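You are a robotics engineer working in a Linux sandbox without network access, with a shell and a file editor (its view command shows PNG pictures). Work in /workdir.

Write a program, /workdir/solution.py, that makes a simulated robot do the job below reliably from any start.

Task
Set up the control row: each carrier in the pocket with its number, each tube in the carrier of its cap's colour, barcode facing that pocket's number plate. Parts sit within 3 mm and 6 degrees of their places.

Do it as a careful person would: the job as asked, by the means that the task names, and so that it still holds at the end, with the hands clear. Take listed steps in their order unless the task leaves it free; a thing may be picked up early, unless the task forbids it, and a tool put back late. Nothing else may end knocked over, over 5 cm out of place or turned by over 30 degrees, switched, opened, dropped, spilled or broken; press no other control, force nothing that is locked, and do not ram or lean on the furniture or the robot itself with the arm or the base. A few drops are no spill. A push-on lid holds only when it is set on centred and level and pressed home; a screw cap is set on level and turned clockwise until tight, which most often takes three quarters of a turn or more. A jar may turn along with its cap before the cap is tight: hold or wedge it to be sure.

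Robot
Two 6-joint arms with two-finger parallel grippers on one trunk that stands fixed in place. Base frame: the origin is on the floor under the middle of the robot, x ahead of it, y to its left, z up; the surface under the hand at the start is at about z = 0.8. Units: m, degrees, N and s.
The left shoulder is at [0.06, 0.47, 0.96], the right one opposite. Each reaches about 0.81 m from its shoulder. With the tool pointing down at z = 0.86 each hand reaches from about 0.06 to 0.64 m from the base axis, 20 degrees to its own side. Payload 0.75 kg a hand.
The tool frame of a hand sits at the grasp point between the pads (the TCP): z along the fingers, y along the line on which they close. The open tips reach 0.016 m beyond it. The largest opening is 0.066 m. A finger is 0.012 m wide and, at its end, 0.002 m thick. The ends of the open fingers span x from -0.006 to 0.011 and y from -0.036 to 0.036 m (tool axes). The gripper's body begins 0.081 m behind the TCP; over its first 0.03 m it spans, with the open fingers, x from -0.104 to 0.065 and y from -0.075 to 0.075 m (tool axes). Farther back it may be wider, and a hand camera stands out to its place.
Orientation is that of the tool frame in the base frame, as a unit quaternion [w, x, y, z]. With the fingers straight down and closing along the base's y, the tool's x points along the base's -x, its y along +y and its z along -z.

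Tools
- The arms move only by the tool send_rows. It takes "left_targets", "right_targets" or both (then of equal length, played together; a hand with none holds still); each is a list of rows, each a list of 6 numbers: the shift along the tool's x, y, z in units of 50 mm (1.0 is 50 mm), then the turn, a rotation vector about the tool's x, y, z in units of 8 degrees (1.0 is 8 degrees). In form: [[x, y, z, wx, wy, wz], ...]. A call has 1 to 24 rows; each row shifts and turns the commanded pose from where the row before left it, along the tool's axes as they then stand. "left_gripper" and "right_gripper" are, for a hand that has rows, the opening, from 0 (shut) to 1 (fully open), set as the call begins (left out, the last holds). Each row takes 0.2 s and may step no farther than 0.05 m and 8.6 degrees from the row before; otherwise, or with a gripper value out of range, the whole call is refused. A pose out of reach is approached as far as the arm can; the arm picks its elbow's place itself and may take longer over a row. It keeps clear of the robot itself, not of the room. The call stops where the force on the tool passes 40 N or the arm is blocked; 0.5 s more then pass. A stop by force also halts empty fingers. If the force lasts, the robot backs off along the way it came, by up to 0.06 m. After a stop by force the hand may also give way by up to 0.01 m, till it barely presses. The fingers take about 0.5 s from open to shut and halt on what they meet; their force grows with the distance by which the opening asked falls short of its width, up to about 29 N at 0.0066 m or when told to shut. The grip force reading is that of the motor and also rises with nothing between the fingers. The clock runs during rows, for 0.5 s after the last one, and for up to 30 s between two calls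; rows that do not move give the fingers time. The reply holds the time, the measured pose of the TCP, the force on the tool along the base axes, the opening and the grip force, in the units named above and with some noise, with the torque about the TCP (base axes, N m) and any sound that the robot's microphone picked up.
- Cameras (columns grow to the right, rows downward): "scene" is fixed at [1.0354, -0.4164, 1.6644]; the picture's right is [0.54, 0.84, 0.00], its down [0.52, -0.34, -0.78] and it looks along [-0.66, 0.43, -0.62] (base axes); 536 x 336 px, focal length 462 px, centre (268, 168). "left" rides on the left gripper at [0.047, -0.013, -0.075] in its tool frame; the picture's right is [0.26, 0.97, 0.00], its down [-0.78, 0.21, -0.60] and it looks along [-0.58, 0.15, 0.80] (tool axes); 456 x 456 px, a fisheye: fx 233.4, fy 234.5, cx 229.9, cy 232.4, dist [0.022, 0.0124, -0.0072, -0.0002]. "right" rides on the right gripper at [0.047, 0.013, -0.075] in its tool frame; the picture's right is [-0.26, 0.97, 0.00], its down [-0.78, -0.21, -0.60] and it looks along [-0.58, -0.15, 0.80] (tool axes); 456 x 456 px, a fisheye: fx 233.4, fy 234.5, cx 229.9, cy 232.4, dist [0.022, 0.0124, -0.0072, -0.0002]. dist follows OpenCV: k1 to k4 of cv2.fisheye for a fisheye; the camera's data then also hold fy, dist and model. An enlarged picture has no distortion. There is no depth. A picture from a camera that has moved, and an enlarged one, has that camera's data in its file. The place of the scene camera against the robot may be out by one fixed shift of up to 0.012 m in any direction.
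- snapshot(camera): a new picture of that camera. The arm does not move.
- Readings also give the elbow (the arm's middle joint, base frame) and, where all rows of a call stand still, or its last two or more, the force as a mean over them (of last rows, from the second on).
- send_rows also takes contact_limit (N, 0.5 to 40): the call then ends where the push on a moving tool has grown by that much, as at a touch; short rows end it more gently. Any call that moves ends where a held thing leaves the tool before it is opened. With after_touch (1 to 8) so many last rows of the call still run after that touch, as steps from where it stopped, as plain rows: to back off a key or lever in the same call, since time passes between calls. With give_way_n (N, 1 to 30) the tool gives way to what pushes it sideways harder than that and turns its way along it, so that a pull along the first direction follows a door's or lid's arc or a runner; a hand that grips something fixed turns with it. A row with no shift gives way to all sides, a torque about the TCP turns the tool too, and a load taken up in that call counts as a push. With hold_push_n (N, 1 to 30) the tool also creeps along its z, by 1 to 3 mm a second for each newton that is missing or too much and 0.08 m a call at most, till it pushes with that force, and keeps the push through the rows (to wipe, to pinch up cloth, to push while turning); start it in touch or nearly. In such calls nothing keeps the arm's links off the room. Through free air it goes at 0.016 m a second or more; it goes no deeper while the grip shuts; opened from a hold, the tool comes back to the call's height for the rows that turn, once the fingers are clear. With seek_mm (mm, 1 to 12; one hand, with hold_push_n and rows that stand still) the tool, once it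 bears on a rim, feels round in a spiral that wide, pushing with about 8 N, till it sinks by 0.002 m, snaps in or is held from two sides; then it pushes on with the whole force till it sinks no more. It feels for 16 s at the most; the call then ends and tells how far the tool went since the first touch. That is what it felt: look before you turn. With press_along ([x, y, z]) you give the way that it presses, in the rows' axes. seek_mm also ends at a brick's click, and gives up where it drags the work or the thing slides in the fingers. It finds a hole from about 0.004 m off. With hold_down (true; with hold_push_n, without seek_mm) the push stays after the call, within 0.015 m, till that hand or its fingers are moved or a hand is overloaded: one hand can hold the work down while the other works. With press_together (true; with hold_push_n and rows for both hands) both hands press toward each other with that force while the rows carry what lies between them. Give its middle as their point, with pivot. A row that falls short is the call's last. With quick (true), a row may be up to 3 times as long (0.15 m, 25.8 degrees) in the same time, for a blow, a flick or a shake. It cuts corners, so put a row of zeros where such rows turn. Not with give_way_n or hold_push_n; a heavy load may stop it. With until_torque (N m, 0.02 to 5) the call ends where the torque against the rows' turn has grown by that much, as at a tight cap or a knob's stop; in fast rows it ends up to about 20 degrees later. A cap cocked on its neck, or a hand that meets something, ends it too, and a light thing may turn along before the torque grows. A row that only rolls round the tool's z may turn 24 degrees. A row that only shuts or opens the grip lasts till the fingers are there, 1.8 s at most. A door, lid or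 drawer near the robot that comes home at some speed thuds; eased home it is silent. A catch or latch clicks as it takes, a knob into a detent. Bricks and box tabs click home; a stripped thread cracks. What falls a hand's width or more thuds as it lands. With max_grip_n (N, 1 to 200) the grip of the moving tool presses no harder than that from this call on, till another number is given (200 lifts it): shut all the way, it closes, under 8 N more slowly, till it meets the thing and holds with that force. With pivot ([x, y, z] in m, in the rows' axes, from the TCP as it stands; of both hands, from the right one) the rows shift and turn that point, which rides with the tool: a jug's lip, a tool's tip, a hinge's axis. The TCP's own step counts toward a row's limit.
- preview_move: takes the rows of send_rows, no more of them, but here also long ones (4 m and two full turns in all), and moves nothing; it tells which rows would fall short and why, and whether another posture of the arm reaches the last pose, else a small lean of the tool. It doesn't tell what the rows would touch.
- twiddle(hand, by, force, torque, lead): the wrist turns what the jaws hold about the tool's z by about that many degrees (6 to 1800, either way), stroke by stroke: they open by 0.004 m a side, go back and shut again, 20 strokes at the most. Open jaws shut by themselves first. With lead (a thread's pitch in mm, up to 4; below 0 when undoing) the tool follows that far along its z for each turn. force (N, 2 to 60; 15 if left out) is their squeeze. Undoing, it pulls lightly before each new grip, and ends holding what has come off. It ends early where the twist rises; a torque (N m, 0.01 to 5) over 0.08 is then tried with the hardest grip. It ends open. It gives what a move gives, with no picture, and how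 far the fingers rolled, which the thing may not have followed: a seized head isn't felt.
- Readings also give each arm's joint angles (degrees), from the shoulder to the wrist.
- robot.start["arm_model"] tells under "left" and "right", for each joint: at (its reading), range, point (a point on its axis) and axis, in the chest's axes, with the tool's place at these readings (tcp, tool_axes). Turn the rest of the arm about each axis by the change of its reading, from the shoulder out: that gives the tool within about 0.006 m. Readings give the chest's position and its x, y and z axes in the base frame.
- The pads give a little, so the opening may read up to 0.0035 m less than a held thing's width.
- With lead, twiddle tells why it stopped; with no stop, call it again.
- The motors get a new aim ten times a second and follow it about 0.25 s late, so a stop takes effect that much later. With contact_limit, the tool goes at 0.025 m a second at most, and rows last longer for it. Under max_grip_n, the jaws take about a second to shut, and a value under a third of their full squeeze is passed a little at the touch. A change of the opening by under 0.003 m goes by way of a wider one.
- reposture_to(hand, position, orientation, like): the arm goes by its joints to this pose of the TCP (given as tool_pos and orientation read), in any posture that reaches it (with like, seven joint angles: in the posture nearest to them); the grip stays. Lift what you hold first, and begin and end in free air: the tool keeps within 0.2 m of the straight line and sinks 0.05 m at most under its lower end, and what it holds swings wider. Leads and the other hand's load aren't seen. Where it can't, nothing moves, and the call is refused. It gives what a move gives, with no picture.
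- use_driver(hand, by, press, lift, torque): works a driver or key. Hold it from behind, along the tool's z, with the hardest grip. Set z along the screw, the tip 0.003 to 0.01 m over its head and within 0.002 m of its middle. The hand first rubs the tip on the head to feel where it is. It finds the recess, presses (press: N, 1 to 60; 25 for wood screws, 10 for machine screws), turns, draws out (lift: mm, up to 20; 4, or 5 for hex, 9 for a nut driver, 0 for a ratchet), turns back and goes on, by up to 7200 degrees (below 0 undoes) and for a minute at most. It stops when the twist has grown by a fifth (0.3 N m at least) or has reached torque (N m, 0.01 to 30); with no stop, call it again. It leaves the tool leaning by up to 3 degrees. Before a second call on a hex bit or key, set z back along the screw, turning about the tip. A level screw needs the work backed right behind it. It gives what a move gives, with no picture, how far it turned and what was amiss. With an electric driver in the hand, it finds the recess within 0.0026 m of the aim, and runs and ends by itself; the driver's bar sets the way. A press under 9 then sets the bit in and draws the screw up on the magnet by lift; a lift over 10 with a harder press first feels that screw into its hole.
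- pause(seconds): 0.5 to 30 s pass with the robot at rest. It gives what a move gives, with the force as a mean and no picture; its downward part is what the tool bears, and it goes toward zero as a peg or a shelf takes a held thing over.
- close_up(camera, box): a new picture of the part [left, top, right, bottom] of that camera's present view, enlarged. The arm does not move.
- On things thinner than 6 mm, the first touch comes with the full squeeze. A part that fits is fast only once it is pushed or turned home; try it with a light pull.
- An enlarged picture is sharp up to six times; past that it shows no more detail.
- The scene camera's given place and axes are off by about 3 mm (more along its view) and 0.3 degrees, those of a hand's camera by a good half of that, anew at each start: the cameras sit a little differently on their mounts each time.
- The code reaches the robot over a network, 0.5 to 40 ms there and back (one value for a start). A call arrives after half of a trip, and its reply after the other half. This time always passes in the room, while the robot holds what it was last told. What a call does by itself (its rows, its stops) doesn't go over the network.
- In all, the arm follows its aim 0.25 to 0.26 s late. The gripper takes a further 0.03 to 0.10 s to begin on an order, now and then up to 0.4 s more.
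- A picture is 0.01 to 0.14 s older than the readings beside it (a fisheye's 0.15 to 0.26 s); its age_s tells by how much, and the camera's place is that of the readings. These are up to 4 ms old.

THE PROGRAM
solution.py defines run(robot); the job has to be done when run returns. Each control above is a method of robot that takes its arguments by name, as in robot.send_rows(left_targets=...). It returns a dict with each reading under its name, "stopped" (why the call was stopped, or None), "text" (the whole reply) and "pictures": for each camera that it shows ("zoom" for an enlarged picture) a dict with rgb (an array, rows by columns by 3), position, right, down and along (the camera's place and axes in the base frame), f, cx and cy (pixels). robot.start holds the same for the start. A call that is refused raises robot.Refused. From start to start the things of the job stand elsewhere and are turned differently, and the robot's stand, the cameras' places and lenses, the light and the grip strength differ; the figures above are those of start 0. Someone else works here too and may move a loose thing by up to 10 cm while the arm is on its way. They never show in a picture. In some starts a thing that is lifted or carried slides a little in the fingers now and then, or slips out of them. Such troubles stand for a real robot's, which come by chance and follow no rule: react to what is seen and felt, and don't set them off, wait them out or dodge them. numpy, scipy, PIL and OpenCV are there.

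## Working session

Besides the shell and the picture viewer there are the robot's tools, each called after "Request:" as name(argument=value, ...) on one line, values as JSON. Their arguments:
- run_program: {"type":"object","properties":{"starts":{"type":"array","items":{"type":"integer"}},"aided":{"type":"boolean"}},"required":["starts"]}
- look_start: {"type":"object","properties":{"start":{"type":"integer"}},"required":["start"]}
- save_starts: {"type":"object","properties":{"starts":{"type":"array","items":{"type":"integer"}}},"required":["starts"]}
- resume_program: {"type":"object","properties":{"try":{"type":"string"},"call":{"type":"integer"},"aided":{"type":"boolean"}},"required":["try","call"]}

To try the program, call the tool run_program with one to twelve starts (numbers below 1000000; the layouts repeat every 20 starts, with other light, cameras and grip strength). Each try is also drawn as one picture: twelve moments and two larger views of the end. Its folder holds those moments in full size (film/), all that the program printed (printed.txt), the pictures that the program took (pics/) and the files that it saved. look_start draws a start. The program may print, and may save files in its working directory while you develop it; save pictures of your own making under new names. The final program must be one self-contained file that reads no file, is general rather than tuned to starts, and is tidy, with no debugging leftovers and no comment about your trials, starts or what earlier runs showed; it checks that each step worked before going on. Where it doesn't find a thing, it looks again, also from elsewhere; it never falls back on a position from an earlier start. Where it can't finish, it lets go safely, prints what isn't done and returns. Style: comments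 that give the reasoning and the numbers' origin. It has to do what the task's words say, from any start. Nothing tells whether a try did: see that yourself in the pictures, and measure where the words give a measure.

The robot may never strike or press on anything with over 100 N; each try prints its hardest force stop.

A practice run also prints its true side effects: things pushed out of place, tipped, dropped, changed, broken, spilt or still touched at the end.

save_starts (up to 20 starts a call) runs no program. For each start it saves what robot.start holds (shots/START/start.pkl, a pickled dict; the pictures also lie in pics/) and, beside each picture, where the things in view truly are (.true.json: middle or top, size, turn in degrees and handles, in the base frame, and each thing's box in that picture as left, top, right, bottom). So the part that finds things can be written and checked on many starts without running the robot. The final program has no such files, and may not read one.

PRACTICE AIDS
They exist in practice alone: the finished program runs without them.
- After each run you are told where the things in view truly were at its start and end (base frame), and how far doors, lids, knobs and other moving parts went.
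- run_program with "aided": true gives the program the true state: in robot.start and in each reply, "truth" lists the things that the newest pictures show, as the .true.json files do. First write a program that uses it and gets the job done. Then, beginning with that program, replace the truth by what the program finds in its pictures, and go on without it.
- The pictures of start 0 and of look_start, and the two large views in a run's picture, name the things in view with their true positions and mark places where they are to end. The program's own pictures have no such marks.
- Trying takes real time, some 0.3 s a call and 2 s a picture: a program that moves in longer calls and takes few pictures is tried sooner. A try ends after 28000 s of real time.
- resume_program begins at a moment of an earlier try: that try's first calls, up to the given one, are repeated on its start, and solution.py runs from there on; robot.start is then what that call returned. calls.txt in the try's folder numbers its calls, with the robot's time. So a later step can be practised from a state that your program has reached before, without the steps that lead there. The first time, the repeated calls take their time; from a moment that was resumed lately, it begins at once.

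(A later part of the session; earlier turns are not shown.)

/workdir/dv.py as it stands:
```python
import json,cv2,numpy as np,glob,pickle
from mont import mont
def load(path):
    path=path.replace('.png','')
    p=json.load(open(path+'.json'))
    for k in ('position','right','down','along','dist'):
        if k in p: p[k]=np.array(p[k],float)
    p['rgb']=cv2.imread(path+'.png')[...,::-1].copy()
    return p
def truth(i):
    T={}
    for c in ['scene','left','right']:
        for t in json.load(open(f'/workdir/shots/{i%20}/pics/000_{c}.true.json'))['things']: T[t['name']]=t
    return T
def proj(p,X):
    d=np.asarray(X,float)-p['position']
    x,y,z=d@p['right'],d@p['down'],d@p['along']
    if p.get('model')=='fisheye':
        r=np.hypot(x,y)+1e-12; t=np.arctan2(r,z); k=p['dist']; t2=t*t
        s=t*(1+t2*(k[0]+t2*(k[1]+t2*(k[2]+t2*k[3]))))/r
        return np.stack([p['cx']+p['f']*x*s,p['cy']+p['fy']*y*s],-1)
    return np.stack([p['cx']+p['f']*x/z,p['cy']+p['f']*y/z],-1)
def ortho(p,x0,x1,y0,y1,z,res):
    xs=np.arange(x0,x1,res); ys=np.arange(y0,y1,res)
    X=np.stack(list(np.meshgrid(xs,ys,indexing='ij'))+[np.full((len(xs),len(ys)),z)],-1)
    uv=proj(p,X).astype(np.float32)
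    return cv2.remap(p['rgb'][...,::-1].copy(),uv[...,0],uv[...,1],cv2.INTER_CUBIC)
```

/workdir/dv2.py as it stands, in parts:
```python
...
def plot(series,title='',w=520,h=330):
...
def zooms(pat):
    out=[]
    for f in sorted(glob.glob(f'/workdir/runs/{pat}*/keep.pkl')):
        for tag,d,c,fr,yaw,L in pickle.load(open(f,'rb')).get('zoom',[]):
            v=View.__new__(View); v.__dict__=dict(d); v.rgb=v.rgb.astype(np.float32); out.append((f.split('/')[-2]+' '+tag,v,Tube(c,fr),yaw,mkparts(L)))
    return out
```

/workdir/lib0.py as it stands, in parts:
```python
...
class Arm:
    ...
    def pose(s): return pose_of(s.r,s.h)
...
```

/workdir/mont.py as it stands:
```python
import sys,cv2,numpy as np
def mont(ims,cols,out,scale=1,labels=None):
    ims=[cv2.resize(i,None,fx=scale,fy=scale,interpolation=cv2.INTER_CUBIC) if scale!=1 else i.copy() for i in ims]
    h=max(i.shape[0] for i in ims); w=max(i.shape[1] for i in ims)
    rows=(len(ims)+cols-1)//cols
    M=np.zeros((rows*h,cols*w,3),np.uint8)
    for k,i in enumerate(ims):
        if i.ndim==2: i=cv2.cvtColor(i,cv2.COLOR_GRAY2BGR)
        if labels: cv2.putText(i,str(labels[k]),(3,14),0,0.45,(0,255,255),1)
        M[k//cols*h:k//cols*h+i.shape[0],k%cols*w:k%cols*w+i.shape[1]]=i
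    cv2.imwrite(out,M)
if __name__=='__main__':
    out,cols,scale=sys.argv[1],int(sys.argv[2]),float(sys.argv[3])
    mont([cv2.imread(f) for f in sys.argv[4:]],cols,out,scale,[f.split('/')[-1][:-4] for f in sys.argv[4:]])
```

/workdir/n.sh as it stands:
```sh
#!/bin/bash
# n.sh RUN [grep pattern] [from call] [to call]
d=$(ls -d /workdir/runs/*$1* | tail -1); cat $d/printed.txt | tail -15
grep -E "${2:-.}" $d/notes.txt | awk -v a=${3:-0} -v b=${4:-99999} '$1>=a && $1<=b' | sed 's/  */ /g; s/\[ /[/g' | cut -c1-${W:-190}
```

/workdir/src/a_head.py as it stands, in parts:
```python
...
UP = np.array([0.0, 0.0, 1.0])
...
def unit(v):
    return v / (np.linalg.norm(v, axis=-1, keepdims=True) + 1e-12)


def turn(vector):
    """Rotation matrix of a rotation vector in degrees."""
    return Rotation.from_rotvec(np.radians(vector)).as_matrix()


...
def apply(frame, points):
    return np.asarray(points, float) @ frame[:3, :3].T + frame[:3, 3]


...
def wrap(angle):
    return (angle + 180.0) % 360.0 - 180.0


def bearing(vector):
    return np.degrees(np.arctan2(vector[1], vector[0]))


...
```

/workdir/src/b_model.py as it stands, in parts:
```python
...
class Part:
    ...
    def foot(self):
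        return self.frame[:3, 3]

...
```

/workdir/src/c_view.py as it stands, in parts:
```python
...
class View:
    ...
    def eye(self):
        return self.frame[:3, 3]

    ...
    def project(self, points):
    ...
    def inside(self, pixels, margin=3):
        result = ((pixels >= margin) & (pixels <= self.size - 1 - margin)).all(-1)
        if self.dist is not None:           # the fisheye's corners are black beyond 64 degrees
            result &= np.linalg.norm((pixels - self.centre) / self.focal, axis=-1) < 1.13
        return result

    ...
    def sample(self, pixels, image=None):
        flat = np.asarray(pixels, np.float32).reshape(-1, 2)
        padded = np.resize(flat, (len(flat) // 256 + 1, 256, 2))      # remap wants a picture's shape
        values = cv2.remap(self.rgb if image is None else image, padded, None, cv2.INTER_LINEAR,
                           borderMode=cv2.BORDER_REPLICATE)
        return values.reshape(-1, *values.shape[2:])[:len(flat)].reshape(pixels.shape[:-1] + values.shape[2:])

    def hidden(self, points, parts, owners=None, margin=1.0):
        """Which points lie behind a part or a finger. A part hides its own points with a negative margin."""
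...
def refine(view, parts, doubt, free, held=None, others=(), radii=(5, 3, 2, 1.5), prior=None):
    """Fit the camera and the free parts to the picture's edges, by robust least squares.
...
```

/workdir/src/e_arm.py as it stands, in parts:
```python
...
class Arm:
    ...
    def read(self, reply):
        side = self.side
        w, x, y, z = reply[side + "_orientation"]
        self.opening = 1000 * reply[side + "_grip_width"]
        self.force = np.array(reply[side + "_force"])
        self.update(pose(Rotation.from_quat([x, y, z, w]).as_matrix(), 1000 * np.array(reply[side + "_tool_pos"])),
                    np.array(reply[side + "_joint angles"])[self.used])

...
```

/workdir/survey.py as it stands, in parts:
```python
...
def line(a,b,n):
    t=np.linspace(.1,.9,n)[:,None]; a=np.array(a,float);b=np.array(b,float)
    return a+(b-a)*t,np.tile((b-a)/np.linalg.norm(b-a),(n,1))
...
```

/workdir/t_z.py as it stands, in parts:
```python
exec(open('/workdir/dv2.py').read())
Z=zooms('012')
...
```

View /workdir/v/z1.png

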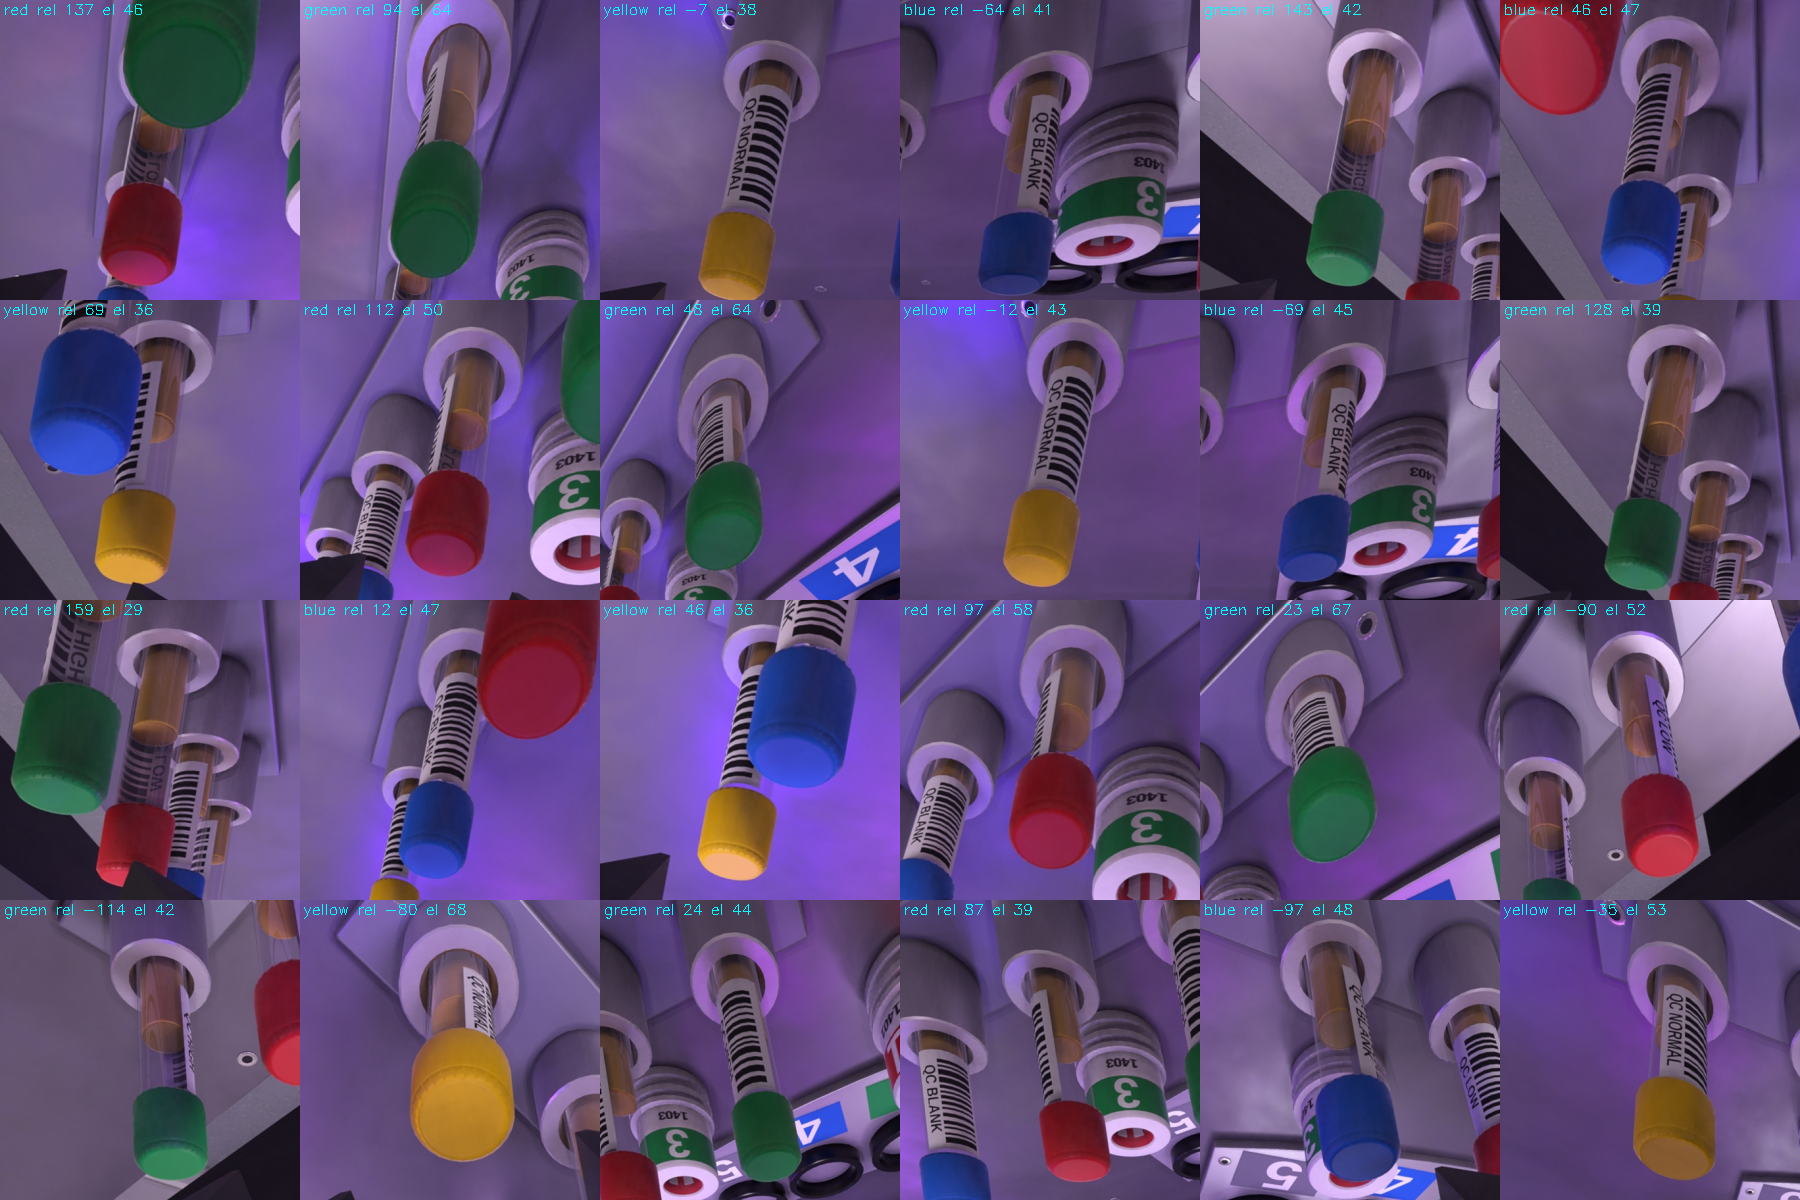

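```bash
cd /workdir; cat > t_z2.py <<'E'
exec(open('/workdir/dv2.py').read())
Z=zooms('012')
ims=[]
def unwrap(v,t,others,r=6.55,a0=-180,a1=180):
    A,H=np.meshgrid(np.radians(np.arange(a0,a1,1.0)),np.arange(70,18,-0.2))
    P=apply(t.frame,np.dstack([r*np.cos(A),r*np.sin(A),H]).reshape(-1,3))
    n=np.dstack([np.cos(A),np.sin(A),0*A]).reshape(-1,3)@t.frame[:3,:3].T
    s=v.eye-P; s-= (s@t.axis)[:,None]*t.axis
    face=(unit(s)*n).sum(1)
    px=v.project(P); im=v.sample(px)
    ok=(face>0)&v.inside(px)
    im[~ok]=0
    return im.reshape(*A.shape,3)
rows=[]
for tag,v,t,yaw,others in Z:
    if yaw is None: continue
    f0=t.foot.copy()
    refine(v,[t],np.eye(6)*1e-8,{t:(1.5,1.5,.3,.1)},others=others,radii=(10,6,3,2))
    t.frame=pose(turn(UP*(yaw-90)),t.foot)
    e=v.eye-t.foot-45*UP; rel=wrap(yaw-90-bearing(e)); el=np.degrees(np.arctan2(e[2],np.hypot(*e[:2])))
    if abs(rel)<60 and el<56 and t.support>.5:
        im=unwrap(v,t,others,a0=-120,a1=120)[...,::-1].astype(np.uint8).copy()
        for a in range(-90,91,30): cv2.line(im,(a+120,0),(a+120,25),(0,255,255)); cv2.line(im,(a+120,235),(a+120,260),(0,255,255))
        cv2.putText(im,f"{t.colour} {rel:.0f} el{el:.0f} {t.support:.1f}",(3,250),0,.45,(255,255,0))
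        ims.append(im)
print(len(ims))
ims+= [ims[0]*0]*(-len(ims)%7)
cv2.imwrite('v/z2.png',np.vstack([np.hstack(ims[i:i+7]) for i in range(0,min(len(ims),28),7)]))
E
python3 t_z2.py
```

```text
22
```

View /workdir/v/z2.png

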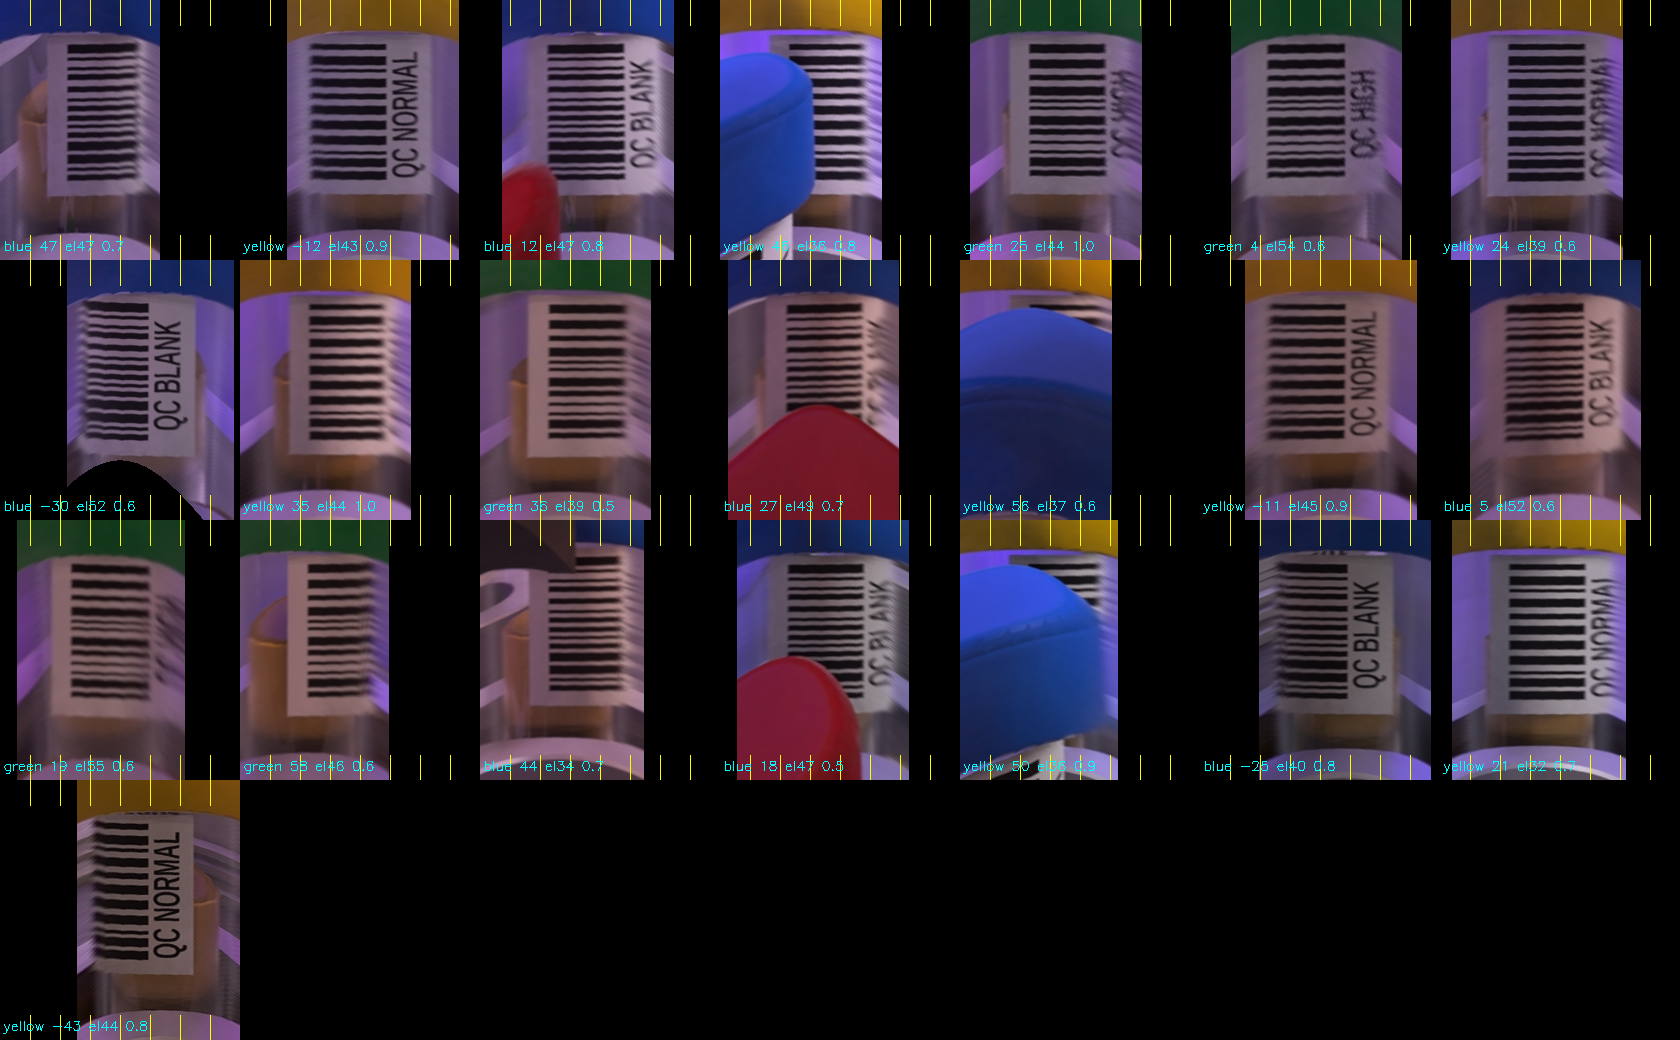

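```bash
cd /workdir
python3 - <<'E'
import pickle,numpy as np
np.set_printoptions(precision=4,suppress=True,linewidth=170)
for s in (0,7):
    st=pickle.load(open(f'shots/{s}/start.pkl','rb'))
    for h in ('left','right'):
        m=st['arm_model'][h]
        print(s,h)
        for k,v in m.items(): print(' ',k,v)
    print(st['chest position'],st['chest axes'])
E
grep -n -i -E "short|reach" runs/012_start13/calls.txt | head; head -c 1500 runs/012_start13/calls.txt
```

```text
0 left
  at [50.26, 6.86, 0.01, 83.58, -0.05, 90.39, 50.07]
  range [[-175.0, 175.0], [-104.0, 70.0], [0.0, 0.0], [2.0, 178.0], [-175.0, 175.0], [-105.0, 126.0], [-175.0, 175.0]]
  point [[0.06, 0.47, -0.048], [0.06, 0.47, 0.0], [0.06, 0.47, 0.0], [0.1207, 0.397, 0.2907], [0.2486, 0.2432, 0.2892], [0.3125, 0.1663, 0.2885], [0.3116, 0.1675, 0.1837]]
  axis [[0.0, 0.0, -1.0], [0.7689, 0.6393, 0.0], [0.0, 0.0, 0.0], [0.7689, 0.6393, 0.0], [-0.6393, 0.7689, 0.0076], [0.7689, 0.6393, 0.0009], [0.0085, -0.0116, 0.9999]]
  slides [False, False, False, False, False, False, False]
  tcp [0.3109, 0.1686, 0.0888]
  tool_axes [[-1.0, 0.0024, 0.0077], [0.0025, 0.9999, 0.0116], [-0.0077, 0.0116, -0.9999]]
0 right
  at [54.28, 27.25, 0.0, 60.75, 0.05, 93.0, 54.03]
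  range [[-175.0, 175.0], [-104.0, 70.0], [0.0, 0.0], [2.0, 178.0], [-175.0, 175.0], [-105.0, 126.0], [-175.0, 175.0]]
  point [[0.06, -0.47, -0.0481], [0.06, -0.47, 0.0], [0.06, -0.47, 0.0], [0.1711, -0.3155, 0.2394], [0.2878, -0.1532, 0.2464], [0.3461, -0.0721, 0.2499], [0.345, -0.0735, 0.1452]]
  axis [[0.0, 0.0, 1.0], [-0.8119, 0.5838, 0.0], [0.0, 0.0, 0.0], [-0.8119, 0.5838, 0.0], [0.5835, 0.8114, 0.035], [-0.8119, 0.5838, 0.0009], [-0.0109, -0.0136, -0.9998]]
  slides [False, False, False, False, False, False, False]
  tcp [0.344, -0.0748, 0.0502]
  tool_axes [[-0.9999, -0.0035, 0.0102], [-0.0036, 0.9999, -0.0135], [-0.0101, -0.0136, -0.9999]]
[-0.0001, -0.0001, 0.9601] [[1.0, -0.0002, 0.0], [0.0002, 1.0, 0.0], [0.0, 0.0, 1.0]]
7 left
  at [62.77, 33.59, 0.0, 37.95, 0.1, 109.46, 62.51]
  range [[-175.0, 175.0], [-104.0, 70.0], [0.0, 0.0], [2.0, 178.0], [-175.0, 175.0], [-105.0, 126.0], [-175.0, 175.0]]
  point [[0.06, 0.47, -0.0481], [0.06, 0.47, 0.0], [0.06, 0.47, 0.0], [0.1586, 0.2783, 0.2169], [0.2454, 0.1096, 0.2803], [0.2888, 0.0253, 0.3119], [0.2878, 0.0268, 0.2072]]
  axis [[0.0, 0.0, -1.0], [0.8892, 0.4575, 0.0], [0.0, 0.0, 0.0], [0.8892, 0.4575, 0.0], [-0.4339, 0.8435, -0.3167], [0.8895, 0.457, -0.0017], [0.0095, -0.0148, 0.9998]]
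  slides [False, False, False, False, False, False, False]
  tcp [0.287, 0.0282, 0.1122]
  tool_axes [[-1.0, 0.0043, 0.0088], [0.0045, 0.9999, 0.0147], [-0.0087, 0.0147, -0.9999]]
7 right
  at [40.01, 4.82, 0.0, 89.31, 0.12, 86.69, 39.72]
  range [[-175.0, 175.0], [-104.0, 70.0], [0.0, 0.0], [2.0, 178.0], [-175.0, 175.0], [-105.0, 126.0], [-175.0, 175.0]]
  point [[0.06, -0.47, -0.048], [0.06, -0.47, 0.0], [0.06, -0.47, 0.0], [0.1248, -0.4156, 0.2939], [0.2776, -0.2874, 0.2795], [0.354, -0.2233, 0.2723], [0.3527, -0.224, 0.1676]]
  axis [[0.0, 0.0, 1.0], [-0.6429, 0.7659, 0.0], [0.0, 0.0, 0.0], [-0.6429, 0.7659, 0.0], [0.7639, 0.6413, -0.0721], [-0.6428, 0.766, 0.0021], [-0.0123, -0.0076, -0.9999]]
  slides [False, False, False, False, False, False, False]
  tcp [0.3516, -0.2248, 0.0726]
  tool_axes [[-0.9999, -0.0041, 0.0116], [-0.0041, 1.0, -0.0076], [-0.0115, -0.0076, -0.9999]]
[-0.0001, -0.0001, 0.96] [[1.0, -0.0002, 0.0], [0.0002, 1.0, 0.0], [0.0, 0.0, 1.0]]
1 2.1 s reposture_to
2 3.8 s reposture_to
3 3.8 s snapshot
4 7.3 s close_up
5 7.8 s snapshot
6 7.8 s close_up
7 12.7 s send_rows
8 12.7 s snapshot
9 15.3 s send_rows
10 15.3 s snapshot
11 21.1 s send_rows
12 25.1 s send_rows
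13 25.1 s snapshot
14 28.2 s send_rows
15 28.2 s snapshot
16 30.7 s send_rows
17 33.5 s send_rows
18 33.5 s snapshot
19 34.1 s close_up
20 34.1 s close_up
21 35.9 s send_rows
22 35.9 s snapshot
23 36.3 s close_up
24 36.3 s close_up
25 39.0 s send_rows
26 39.9 s send_rows
27 39.9 s snapshot
28 41.2 s close_up
29 41.2 s close_up
30 42.1 s send_rows
31 45.5 s send_rows
32 46.4 s send_rows
33 46.5 s snapshot
34 46.8 s close_up
35 46.8 s close_up
36 47.8 s send_rows
37 49.3 s send_rows
38 49.4 s snapshot
39 50.6 s close_up
40 50.6 s close_up
41 53.8 s send_rows
42 53.8 s snapshot
43 54.3 s close_up
44 54.4 s close_up
45 57.0 s send_rows
46 57.0 s snapshot
47 57.7 s close_up
48 59.5 s send_rows
49 60.4 s send_rows
50 60.4 s snapshot
51 60.8 s close_up
52 61.8 s send_rows
53 63.7 s send_rows
54 64.6 s send_rows
55 64.6 s snapshot
56 65.2 s close_up
57 65.2 s close_up
58 66.2 s send_rows
59 71.5 s send_rows
60 72.5 s send_rows
61 73.8 s send_rows
62 78.2 s send_rows
63 78.2 s snapshot
64 78.9 s close_up
65 78.9 s close_up
66 80.8 s send_rows
67 80.8 s snapshot
68 81.2 s close_up
69 81.3 s close_up
70 86.8 s send_rows
71 89.5 s send_rows
72 90.4 s send_rows
73 90.5 s snapshot
74 91.0 s close_up
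75 91.0 s close_up
76 92.0 s send_rows
77 95.8 s send_rows
78 95.8 s s
```

```bash
cd /workdir; grep -n PLAN runs/011_start0/notes.txt | cut -c1-150; W=200 ./n.sh 011_start0 . 22 52
```

```text
29:15 PLAN yellow carrier left yellow pocket [ 3.0 58.0  4.3] cost 0.07 tilt 8 -45 -45
76:43 PLAN red carrier left red pocket [ 12.0 116.0   4.3] cost 0.08 tilt 16 -55 -45
126:74 PLAN green carrier left green pocket [0.0 0.0 4.3] cost 0.29 tilt 16 -55 -65
168:98 PLAN blue carrier right blue pocket [  3.0 -58.0   4.3] cost 0.26 tilt 16 25 45
221:129 PLAN grey carrier left grey pocket [  12.0 -116.0    4.3] cost 4.99 tilt 36 -40 -55
272:160 PLAN red tube left red carrier [ 12.7 115.7  22.4] cost 4.08 tilt 30 -5 -55
326:193 PLAN yellow tube left yellow carrier [ 3.1 56.6 22.4] cost 4.43 tilt 36 -80 -45
386:229 PLAN green tube left green carrier [ 0.6 -1.1 22.3] cost 1.03 tilt 24 -25 -35
437:259 PLAN blue tube right blue carrier [  4.1 -58.0  22.4] cost 1.81 tilt 16 -25 40
22 look left SOUND [-0.30 -0.04 -0.53 -0.08 -0.01 0.10] redP81:0.99 yelP104:0.91 greP84:0.79 bluP46:0.67 yelC81:0.90 redC75:0.76
22 truth yellow carrier at [-123.0 155.0 23.0] est-true [-1.30 0.19 0.01] tilt 0 est 0.02 yaw 11.00 label -79.00 est -0.00
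23 go left by [-0.0 0.0 -3.4 0.2 0.1 -0.3] miss [1.35 -1.21 1.68 -0.26 -0.80 0.36] dq [0.03 -0.07 -0.29 -0.11 0.08 0.40] lag [-0.14 -0.11 -0.24 0.19 -0.19 0.07] F [-1.5 1.7 3.1]
24 go left by [1.20 -1.26 1.71 -0.45 -0.38 0.29] miss [0.01 1.04 -0.79 0.55 -0.41 -0.08] dq [0.04 0.12 -0.03 -0.34 0.19 0.09] lag [-0.11 -1.43 -0.27 -0.15 -0.04 0.16] F [6.1 -6.2 -3.5]
25 go left by [0.02 1.03 -0.11 0.32 -0.03 -0.20] miss [-0.44 0.20 -0.82 0.23 -0.27 0.01] dq [-0.03 -0.02 0.05 0.15 0.04 -0.25] lag [-0.14 -1.45 -0.22 -0.01 0.22 -0.09] F [4.2 -5.4 -4.0]
26 SHUT yellow carrier 31.20 [-0.34 0.12 -0.93 0.32 -0.32 0.13]
27 go left by [-0.2 0.2 14.0 -0.6 -0.6 -0.0] miss [0.65 -1.28 1.51 0.26 0.40 0.13] dq [0.01 -0.16 -0.06 0.14 -0.16 0.04] lag [-0.07 -1.65 -0.35 -0.05 0.04 0.24] F [4.4 -4.5 -5.6]
28 look left SOUND [0.16 0.39 -0.17 0.03 -0.04 0.07] redP47:0.91 yelP99:0.93 greP60:0.90 yelC70:0.87 redC75:0.73
28 HOLD yellow carrier 31.20 [1.29 0.02 0.40] [-0.00 -0.00 1.00] 0.87
28 truth yellow carrier at [-124.0 156.0 36.0] est-true [-1.14 0.47 -0.19] tilt 1 est 0.08 yaw 11.00 label -79.00 est -0.16
28 travel left [-123.4 154.7 56.7] [4.8 56.3 73.9] 41.48 103.90
29 go left by [-0.1 -0.0 47.2 -0.0 0.0 -0.0] miss [-1.11 0.36 -0.98 0.12 0.23 -0.14] dq [0.04 0.07 0.06 0.15 0.13 -0.25] lag [-0.16 -1.50 -0.82 0.18 0.25 -0.10] F [2.1 -1.3 -6.1]
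30 go left by [127.1 -98.1 -1.0 0.1 0.3 0.2] miss [0.2 -0.4 3.3 -0.1 -0.6 -0.2] dq [0.14 -0.35 -0.01 -0.32 -0.05 -0.13] lag [-0.10 -0.42 -0.87 -0.01 0.14 -0.21] F [-9.9 9.4 -1.2]
31 go left by [0.0 0.2 -26.5 -1.2 -1.4 -0.2] miss [1.2 -2.0 3.7 1.0 0.7 -0.1] dq [0.02 0.03 -0.81 0.04 0.59 -0.05] lag [-0.09 -0.21 -0.94 0.03 0.43 -0.20] F [1.7 -1.7 2.9]
32 look left SOUND [0.19 -0.88 -0.55 0.01 -0.09 -0.07] redP98:0.85 yelP60:0.75 greP36:1.00 yelC70:0.93 bluC56:0.86
32 HOLD yellow carrier 31.20 [1.33 0.02 0.25] [-0.01 0.01 1.00] 0.93
32 truth yellow carrier at [3.0 58.0 49.0] est-true [-0.89 0.53 -0.37] tilt 2 est 0.92 yaw 11.00 label -79.00 est 0.07
33 go left by [0.5 -0.4 -6.7 0.1 0.1 0.0] miss [-0.20 0.41 -1.18 0.78 0.55 0.02] dq [0.04 0.13 -0.03 -0.08 0.09 0.02] lag [-0.10 -0.10 -0.82 0.02 0.23 -0.19] F [-0.5 -0.3 2.7]
34 look left SOUND [-0.28 0.18 -0.20 0.01 -0.08 0.01] redP98:0.84 yelP60:0.75 greP33:1.00 yelC70:0.90 bluC46:0.87
34 HOLD yellow carrier 31.20 [1.30 0.08 0.32] [-0.02 0.02 1.00] 0.90
34 truth yellow carrier at [4.0 57.0 43.0] est-true [-0.58 0.32 -0.23] tilt 2 est 1.52 yaw 11.00 label -79.00 est 0.05
35 go left by [-0.9 0.8 -2.8 0.3 0.3 -0.0] miss [2.2 -2.5 3.3 0.2 0.2 -0.0] dq [0.08 -0.20 -0.22 -0.11 -0.33 -0.01] lag [-0.06 -0.36 -0.90 -0.03 0.18 -0.17] F [-8.3 6.8 0.4]
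36 go left by [2.1 -2.0 3.2 -0.4 -0.4 -0.0] miss [0.20 -0.18 0.89 0.37 0.38 -0.05] dq [-0.02 -0.29 0.41 -0.01 -0.44 -0.03] lag [-0.08 -0.65 -0.77 -0.05 -0.26 -0.20] F [-6.9 5.8 0.8]
37 go left by [0.3 -0.2 -6.0 0.1 0.1 0.0] miss [-0.92 0.33 -1.93 0.26 0.42 0.06] dq [-0.00 0.06 0.26 0.11 -0.17 0.08] lag [-0.08 -0.20 -0.51 0.06 -0.15 -0.13] F [-0.9 0.0 4.3]
37 down 7.74
38 go left by [-0.6 0.2 -6.0 0.2 0.4 0.0] miss [1.33 -0.02 0.78 0.10 -0.27 -0.01] dq [0.02 0.01 -0.17 -0.29 0.00 0.08] lag [-0.06 -0.25 -0.68 -0.14 0.02 -0.05] F [-2.7 2.6 3.4]
38 down 0.96
39 go left by [1.2 -0.1 -5.0 0.1 -0.2 -0.1] miss [0.0 0.5 -4.6 0.1 -0.0 -0.0] dq [-0.03 0.38 0.19 -0.02 -0.45 -0.11] lag [-0.09 0.12 -0.49 -0.27 -0.43 -0.15] F [-3.9 4.3 9.0]
39 down 0.59
40 look left SOUND [0.16 -0.19 -0.27 -0.02 -0.12 -0.00] redP99:0.80 yelP55:0.84 greP22:1.00 yelC69:0.90 bluC25:0.88
40 HOLD yellow carrier 31.20 [1.26 0.12 0.36] [0.00 -0.00 1.00] 0.90
40 truth yellow carrier at [3.0 57.0 28.0] est-true [0.09 -0.18 -0.34] tilt 0 est 0.25 yaw 11.00 label -79.00 est 0.01
40 DOWN 0.36
42 go left by [-0.1 -0.1 35.0 -0.0 0.0 -0.1] miss [0.7 -1.8 4.4 -0.6 -0.2 0.1] dq [-0.03 -0.36 -0.17 0.36 -0.07 -0.07] lag [-0.08 -1.97 -1.15 -0.12 0.27 0.00] F [2.7 -2.2 -5.9]
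43 look left SOUND [0.10 0.14 -0.25 -0.01 -0.04 0.00] redP99:0.82 yelP57:0.84 greP56:0.89 yelC79:0.87 bluC73:0.95
43 PLACED yellow carrier [0.11 -1.23 0.31] 0.13 0.87
43 truth yellow carrier at [3.0 57.0 28.0] est-true [0.08 -0.27 -0.39] tilt 0 est 0.13 yaw 11.00 label -79.00 est 0.01
43 PLAN red carrier left red pocket [12.0 116.0 4.3] cost 0.08 tilt 16 -55 -45
44 travel left [5.0 56.7 81.2] [-191.1 155.2 86.4] -0.31 80.99
45 go left by [-196.0 98.5 5.1 -5.7 -5.1 -9.7] miss [-1.4 1.2 -5.8 0.4 0.3 0.3] dq [-0.06 0.61 0.35 0.40 -0.33 -0.08] lag [0.11 -1.18 -0.09 0.15 -0.35 -0.05] F [6.0 -6.7 -2.5]
46 look left SOUND [-0.46 0.88 0.19 -0.23 0.13 0.09] yelP42:0.88 greP94:0.84 bluP76:0.75 greP82:0.72 greC86:0.91 yelC59:0.90 bluC86:0.81 redC80:0.81
46 truth red carrier at [-190.0 155.0 23.0] est-true [-1.35 0.90 -0.03] tilt 0 est 0.04 yaw -127.00 label 143.00 est -0.00
47 go left by [-0.9 1.4 -22.1 0.6 0.5 0.3] miss [-0.01 1.27 -0.47 0.43 -0.39 0.05] dq [0.16 -0.02 0.11 -0.80 0.05 0.68] lag [0.10 -0.23 -0.16 -0.41 -0.13 0.67] F [0.3 -0.3 3.3]
48 look left SOUND [-0.50 0.21 -0.23 -0.12 0.02 0.02] yelP41:0.90 greP81:0.72 bluP74:0.55 greP64:0.61 greC86:0.83 yelC67:0.94 bluC86:0.81 redC81:0.88
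48 truth red carrier at [-190.0 155.0 23.0] est-true [-1.56 0.82 -0.04] tilt 0 est 0.03 yaw -127.00 label 143.00 est -0.00
49 go left by [0.1 1.9 -23.4 0.4 -0.1 -0.0] miss [-0.28 0.67 -0.62 0.35 -0.38 -0.31] dq [0.12 0.05 0.06 -0.58 -0.01 0.16] lag [0.09 -0.17 -0.15 -0.63 -0.17 0.49] F [0.7 -0.8 2.6]
50 look left SOUND [-0.26 -0.41 -0.26 -0.18 -0.01 0.07] yelP43:0.81 greP54:0.59 bluP62:0.44 greP37:0.62 greC86:0.71 yelC72:0.88 bluC86:0.86 redC82:0.82
50 truth red carrier at [-190.0 155.0 23.0] est-true [-1.80 1.16 -0.05] tilt 0 est 0.03 yaw -127.00 label 143.00 est -0.00
51 go left by [-0.7 2.0 -4.6 0.9 0.3 -0.4] miss [-0.0 -2.6 1.2 -0.9 -0.4 -0.0] dq [0.03 0.03 -0.30 0.76 -0.02 -0.65] lag [0.05 -0.17 -0.28 0.42 0.14 -0.44] F [-0.6 2.2 1.9]
52 go left by [0.0 -2.6 0.6 -0.8 -0.0 -0.1] miss [-0.35 0.37 0.26 -0.11 -0.42 -0.03] dq [0.02 -0.01 0.10 -0.07 -0.10 -0.03] lag [0.07 -0.18 -0.18 0.37 -0.27 -0.14] F [-0.2 0.9 3.1]
```

```bash
cd /workdir; W=200 ./n.sh 011_start0 . 170 206; ls runs/011_start0 runs/012_start1
```

```text
170 go left by [0.0 0.0 37.6 -0.0 0.0 -0.0] miss [0.14 0.74 1.67 -0.18 -0.07 -0.18] dq [-0.03 -0.54 0.75 -0.14 -0.43 0.03] lag [-0.2 -2.6 -0.2 -0.1 -0.3 -0.1] F [1.0 -2.9 -6.2]
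171 look left SOUND [-0.50 0.06 0.12 -0.11 0.20 0.03] redP36:1.00 yelP37:1.00 greP33:1.00 bluP25:0.96 yelT28:1.00 bluT28:1.00 greT28:0.93
171 HOLD red tube 14.80 [-1.57 -0.12 -0.70] [0.00 -0.00 1.00] 1.00
171 truth red tube at [-150.0 -99.0 81.0] est-true [-0.63 0.58 0.43] tilt 0 est 0.17 yaw -40.00 label -130.00 est 0.16
171 travel left [-153.4 -97.9 121.2] [11.2 118.1 146.1] 55.37 178.75
172 go left by [0.0 -0.1 57.5 0.3 0.1 0.1] miss [-0.88 -0.40 1.19 -0.70 -0.16 -0.22] dq [0.10 -0.47 0.77 -0.18 -0.57 0.32] lag [-0.05 -0.87 0.21 -0.20 -0.71 0.23] F [-4.7 16.5 -3.2]
173 go left by [163.7 215.8 1.2 -0.8 -0.0 -49.6] miss [-0.6 -5.1 0.3 -0.4 0.3 -0.7] dq [0.25 0.50 -0.69 0.69 0.22 -0.69] lag [-0.16 -0.14 -0.86 0.58 -0.20 -0.62] F [-8.6 4.1 -2.6]
174 go left by [-0.5 -4.9 -32.3 -0.8 0.5 -0.9] miss [1.27 -0.70 0.98 0.46 -0.12 0.31] dq [0.01 0.25 -0.64 -0.30 0.51 0.40] lag [-0.15 -0.14 -0.49 -0.06 -0.12 0.12] F [0.1 0.3 3.6]
175 look left SOUND [0.52 0.60 0.03 0.15 -0.05 -0.11] redP56:0.86 yelP65:0.94 greP54:0.89 bluP42:0.95 greC83:0.86 yelC84:0.87 redC67:0.81
175 HOLD red tube 14.80 [-1.57 -0.12 -0.70] [-0.00 0.01 1.00] 1.00
175 truth red tube at [12.0 115.0 105.0] est-true [0.22 0.69 0.65] tilt 1 est 0.32 yaw -90.00 label -180.00 est -49.65
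176 go left by [1.2 -0.4 -10.2 0.4 0.6 0.4] miss [-1.42 -1.39 -1.18 0.11 -0.46 -0.47] dq [0.15 0.21 -0.17 0.15 0.25 -0.44] lag [-0.11 -0.06 -0.48 0.21 -0.13 -0.31] F [-0.5 -0.1 2.6]
177 look left SOUND [-0.21 -0.15 -0.04 0.01 -0.00 -0.01] redP56:0.80 yelP66:0.94 greP51:0.90 bluP42:0.90 greC65:0.85 yelC85:0.89 redC66:0.80
177 HOLD red tube 14.80 [-1.57 -0.12 -0.70] [0.00 0.00 1.00] 1.00
177 truth red tube at [15.0 115.0 96.0] est-true [-0.59 0.78 0.66] tilt 1 est 0.29 yaw -89.00 label -179.00 est -48.75
178 go left by [-1.1 -0.5 -3.2 0.2 0.3 -0.6] miss [-0.49 -1.94 0.99 -0.26 -0.61 0.09] dq [0.16 0.01 -0.18 0.08 0.06 0.07] lag [-0.09 -0.16 -0.55 0.17 0.13 -0.22] F [-3.4 1.3 1.2]
179 go left by [-0.33 -1.43 0.59 -0.42 0.03 -0.17] miss [0.64 -0.58 1.89 -0.08 -0.83 0.05] dq [-0.08 -0.10 -0.04 0.38 -0.06 -0.52] lag [-0.17 -0.26 -0.59 0.50 -0.28 -0.78] F [-5.7 3.8 0.2]
180 go left by [0.1 -0.1 2.1 -0.1 -0.3 -0.1] miss [-1.3 0.6 -5.8 0.5 -0.1 0.1] dq [0.02 0.56 0.04 -0.05 0.11 -0.06] lag [-0.16 -1.69 -0.55 0.45 -0.17 -0.58] F [5.7 -3.9 -4.3]
181 go left by [-0.2 0.2 -5.8 0.4 0.5 0.0] miss [0.0 -0.6 2.7 -0.1 -0.9 0.1] dq [0.05 -0.38 0.18 0.02 -0.24 -0.01] lag [-0.10 -0.42 -0.37 0.47 -0.41 -0.59] F [-6.8 5.4 -0.2]
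182 go left by [-0.0 -0.4 2.7 -0.2 -0.2 -0.1] miss [-0.90 -0.29 -0.42 -0.06 -0.59 -0.02] dq [-0.07 0.02 0.09 0.48 -0.01 -0.47] lag [-0.2 -2.0 -0.3 0.8 -0.4 -1.0] F [5.4 -2.6 -4.3]
183 go left by [-0.70 -0.25 -0.10 -0.00 0.11 -0.25] miss [-0.8 0.9 -3.0 0.3 -0.3 0.4] dq [0.02 0.31 -0.11 -0.28 0.24 0.46] lag [-0.15 -1.72 -0.38 0.28 0.31 -0.33] F [7.1 -5.1 -2.6]
184 go left by [-0.3 0.2 -5.9 0.4 0.5 -0.1] miss [1.82 0.09 -0.05 -0.28 -0.98 1.09] dq [0.00 0.00 0.06 -0.25 -0.47 0.59] lag [-0.15 -0.23 -0.32 0.03 -0.16 0.03] F [-0.3 0.7 2.8]
184 down 28.06
185 go left by [0.8 1.0 -6.0 -0.6 -0.7 0.9] miss [1.44 0.24 0.73 0.42 -0.69 0.15] dq [0.05 -0.10 0.07 -0.36 -0.35 0.14] lag [-0.10 -0.33 -0.09 0.06 -0.48 0.17] F [0.6 -1.1 3.1]
185 down 21.33
186 go left by [1.3 -0.3 -5.9 0.3 -0.1 -0.2] miss [0.48 -0.76 0.40 -0.24 -0.68 0.63] dq [-0.03 -0.07 0.15 0.35 -0.37 -0.03] lag [-0.13 -0.30 0.05 0.41 -0.50 -0.59] F [-1.2 0.0 3.1]
186 down 14.93
187 go left by [0.9 -0.7 -5.9 -0.0 0.3 0.3] miss [2.9 -2.9 2.8 -0.7 -1.4 0.6] dq [0.04 0.03 -0.44 0.16 -0.27 0.18] lag [-0.09 -0.20 -0.38 0.58 -0.41 -0.40] F [-4.7 3.1 0.5]
187 down 6.13
188 go left by [0.9 -0.8 -6.0 -1.4 -1.4 0.5] miss [-0.37 -0.14 -1.10 0.70 -0.03 0.20] dq [0.10 0.02 0.19 -0.13 -0.29 0.18] lag [0.01 -0.18 0.03 0.29 -0.42 -0.37] F [2.3 -0.3 7.4]
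188 down 1.22
189 go left by [0.1 -0.3 -5.2 0.1 0.3 -0.0] miss [-1.2 0.9 -5.2 0.9 0.3 0.6] dq [0.03 0.60 -0.09 -0.27 0.08 0.61] lag [0.03 0.37 -0.07 0.15 -0.05 0.06] F [-4.7 2.7 8.8]
189 down 1.23
190 look left SOUND [0.20 0.06 -0.56 0.00 -0.04 -0.05] redP60:0.85 yelP62:0.94 greP47:0.94 yelC64:0.81 redC68:0.85
190 HOLD red tube 14.80 [-1.57 -0.12 -0.70] [-0.01 0.01 1.00] 1.00
190 truth red tube at [14.0 114.0 63.0] est-true [-0.00 0.14 0.18] tilt 1 est 0.94 yaw -90.00 label -180.00 est -49.79
190 DOWN 0.78
192 go left by [0.0 0.0 31.0 -0.0 0.0 -0.0] miss [1.30 -0.53 -1.47 -0.09 0.12 0.37] dq [-0.01 0.31 -0.21 -0.03 -0.14 0.42] lag [-0.02 -1.73 -0.98 -0.01 0.04 0.07] F [1.0 -0.6 -6.0]
193 look left SOUND [-0.03 0.22 -0.12 0.07 -0.01 -0.03] redP59:0.76 yelP67:0.96 greP50:0.98 bluP43:0.88 greC63:0.81 yelC85:0.89 redT28:1.00 redC66:0.80
193 PLACED red tube [-0.49 1.18 1.92] 0.41 1.00
193 truth red tube at [13.0 114.0 63.0] est-true [-1.26 1.77 1.33] tilt 0 est 0.41 yaw -90.00 label -180.00 est -49.79
193 PLAN yellow tube left yellow carrier [3.1 56.6 22.4] cost 4.43 tilt 36 -80 -45
194 travel left [12.1 118.9 136.7] [-150.7 -183.5 124.9] -2.18 133.65
195 go left by [-162.8 -302.5 -11.8 -4.2 -2.0 -24.0] miss [0.6 -0.3 4.4 -0.2 -0.4 0.2] dq [0.10 -0.29 -0.24 -0.53 0.09 0.54] lag [0.16 -0.46 -1.12 -0.52 0.20 0.40] F [-7.4 16.4 -0.8]
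196 look left SOUND [-0.30 0.65 0.02 0.04 0.09 -0.01] greP31:0.90 yelT28:1.00 bluT31:0.90
196 truth yellow tube at [-150.0 -186.0 45.0] est-true [-0.58 -0.55 -0.02] tilt 0 est 0.01 yaw -125.00 label 145.00 est -0.00
197 go left by [0.5 -0.0 -11.9 -0.5 -0.2 0.2] miss [-0.8 0.2 -3.4 0.6 0.1 0.2] dq [0.10 0.23 0.10 -0.20 -0.08 0.31] lag [0.18 -0.51 -0.25 -0.06 -0.24 0.24] F [1.3 -1.2 3.2]
198 look left SOUND [0.03 0.27 0.30 0.03 0.04 -0.02] greP24:0.96 yelT28:1.00 bluT30:0.90
198 truth yellow tube at [-150.0 -186.0 45.0] est-true [-0.73 -0.58 -0.03] tilt 0 est 0.00 yaw -125.00 label 145.00 est -0.00
199 go left by [-1.0 2.1 -23.0 -0.6 -0.0 0.3] miss [-1.22 0.21 1.44 1.05 0.21 -0.16] dq [0.08 -0.38 0.48 0.05 -0.20 -0.09] lag [0.14 -0.69 0.18 0.09 -0.40 -0.01] F [0.7 -0.2 3.6]
200 look left SOUND [-0.10 0.19 0.48 0.00 0.04 0.00] yelT26:1.00 bluT27:0.93
200 truth yellow tube at [-150.0 -186.0 45.0] est-true [-0.63 -0.49 -0.04] tilt 0 est 0.00 yaw -125.00 label 145.00 est -0.00
201 go left by [-1.2 1.4 -3.1 0.3 0.3 -0.1] miss [-1.03 -0.26 -1.92 0.95 0.22 -0.26] dq [0.03 0.26 -0.19 0.21 0.21 -0.31] lag [0.11 -0.69 -0.25 0.28 -0.27 -0.27] F [-1.1 4.5 2.1]
202 go left by [-0.97 0.08 -1.83 -0.07 0.09 -0.27] miss [-0.94 -0.22 -1.69 0.98 0.20 -0.34] dq [-0.02 0.02 0.29 0.47 -0.24 -0.65] lag [0.09 -0.67 0.14 0.65 -0.54 -0.77] F [-1.8 6.4 1.6]
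203 SHUT yellow tube 15.20 [-0.74 -0.10 -1.55 0.97 0.35 0.12]
204 go left by [0.0 0.0 37.6 -0.0 0.0 -0.0] miss [0.3 -0.1 6.3 -0.3 0.1 0.3] dq [-0.01 -0.38 -0.34 -0.11 0.38 0.46] lag [0.1 -2.4 -1.1 -0.1 0.3 0.2] F [1.7 -3.6 -5.8]
205 look left UNSOUND [0.04 0.26 0.13 0.03 0.02 -0.04] greP28:0.96 bluT30:0.90
205 HOLD yellow tube 15.20 [0.96 -0.76 1.22] [-0.00 -0.01 1.00] 1.00
205 truth yellow tube at [-150.0 -186.0 77.0] est-true [-1.07 -1.52 -0.25] tilt 0 est 0.39 yaw -126.00 label 144.00 est -0.41
205 travel left [-150.9 -184.9 119.2] [1.6 59.1 148.9] 59.72 181.41
206 go left by [0.0 -0.0 62.2 0.1 0.1 -0.0] miss [-1.34 1.23 -1.96 -0.20 -0.01 0.14] dq [0.1 -0.9 2.2 0.0 -1.3 -0.0] lag [0.11 -1.48 1.26 0.01 -1.23 -0.03] F [-5.2 10.6 -1.4]
runs/011_start0:
calls.txt
film.png
keep.pkl
log.pkl
notes.txt
printed.txt
solution.py

runs/012_start1:
calls.txt
film
film.png
keep.pkl
log.pkl
notes.txt
pics
printed.txt
solution.py
```

```bash
cd /workdir; cat > t_z3.py <<'E'
exec(open('/workdir/dv2.py').read())
Z=zooms('012')
R=6.55
def columns(v,t,others):
    facing=bearing(apply(np.linalg.inv(t.frame),v.eye))
    ang=facing+np.arange(-70,71,2.0)
    A,H=np.meshgrid(np.radians(ang),np.arange(33,59,0.25))
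    P=apply(t.frame,np.dstack([R*np.cos(A),R*np.sin(A),H]).reshape(-1,3))
    px=v.project(P); rgb=v.sample(px).reshape(*A.shape,3)
    ok=(v.inside(px)&~v.hidden(P,[t,*others],np.zeros(len(P)))).reshape(A.shape)
    light=np.log(rgb[...,:2].mean(2)+10)
    d=abs(light[3:]-light[:-3]); m=ok[3:]&ok[:-3]
    bars=(d*m).sum(0)/np.maximum(m.sum(0),1)
    am=np.log((rgb[...,0]+10)/(rgb[...,2]+10))[:28]; k=ok[:28]
    amber=(am*k).sum(0)/np.maximum(k.sum(0),1)
    return ang,ang-facing,bars,amber,m.sum(0),k.sum(0)
S1=[];S2=[];S3=[];S4=[]
for tag,v,t,yaw,others in Z:
    if yaw is None: continue
    refine(v,[t],np.eye(6)*1e-8,{t:(1.5,1.5,.3,.1)},others=others,radii=(10,6,3,2))
    t.frame=pose(turn(UP*(yaw-90)),t.foot)
    e=v.eye-t.foot-45*UP; el=np.degrees(np.arctan2(e[2],np.hypot(*e[:2])))
    ang,rel,bars,amber,nb,na=columns(v,t,others)
    k=(nb>30)&(abs(rel)<55); 
    if k.any(): (S1 if el<58 else S3).append((wrap(ang[k]),bars[k],0))
    k=(na>12)&(abs(rel)<45)
    if k.any(): (S2 if el<58 else S4).append((wrap(ang[k]),amber[k],0))
cv2.imwrite('v/z3.png',np.vstack([np.hstack([plot(S1,'bars el<58',800,400),plot(S2,'amber el<58',800,400)]),np.hstack([plot(S3,'bars steep',800,400),plot(S4,'amber steep',800,400)])]))
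E
python3 t_z3.py
```

```text
(no output)
```

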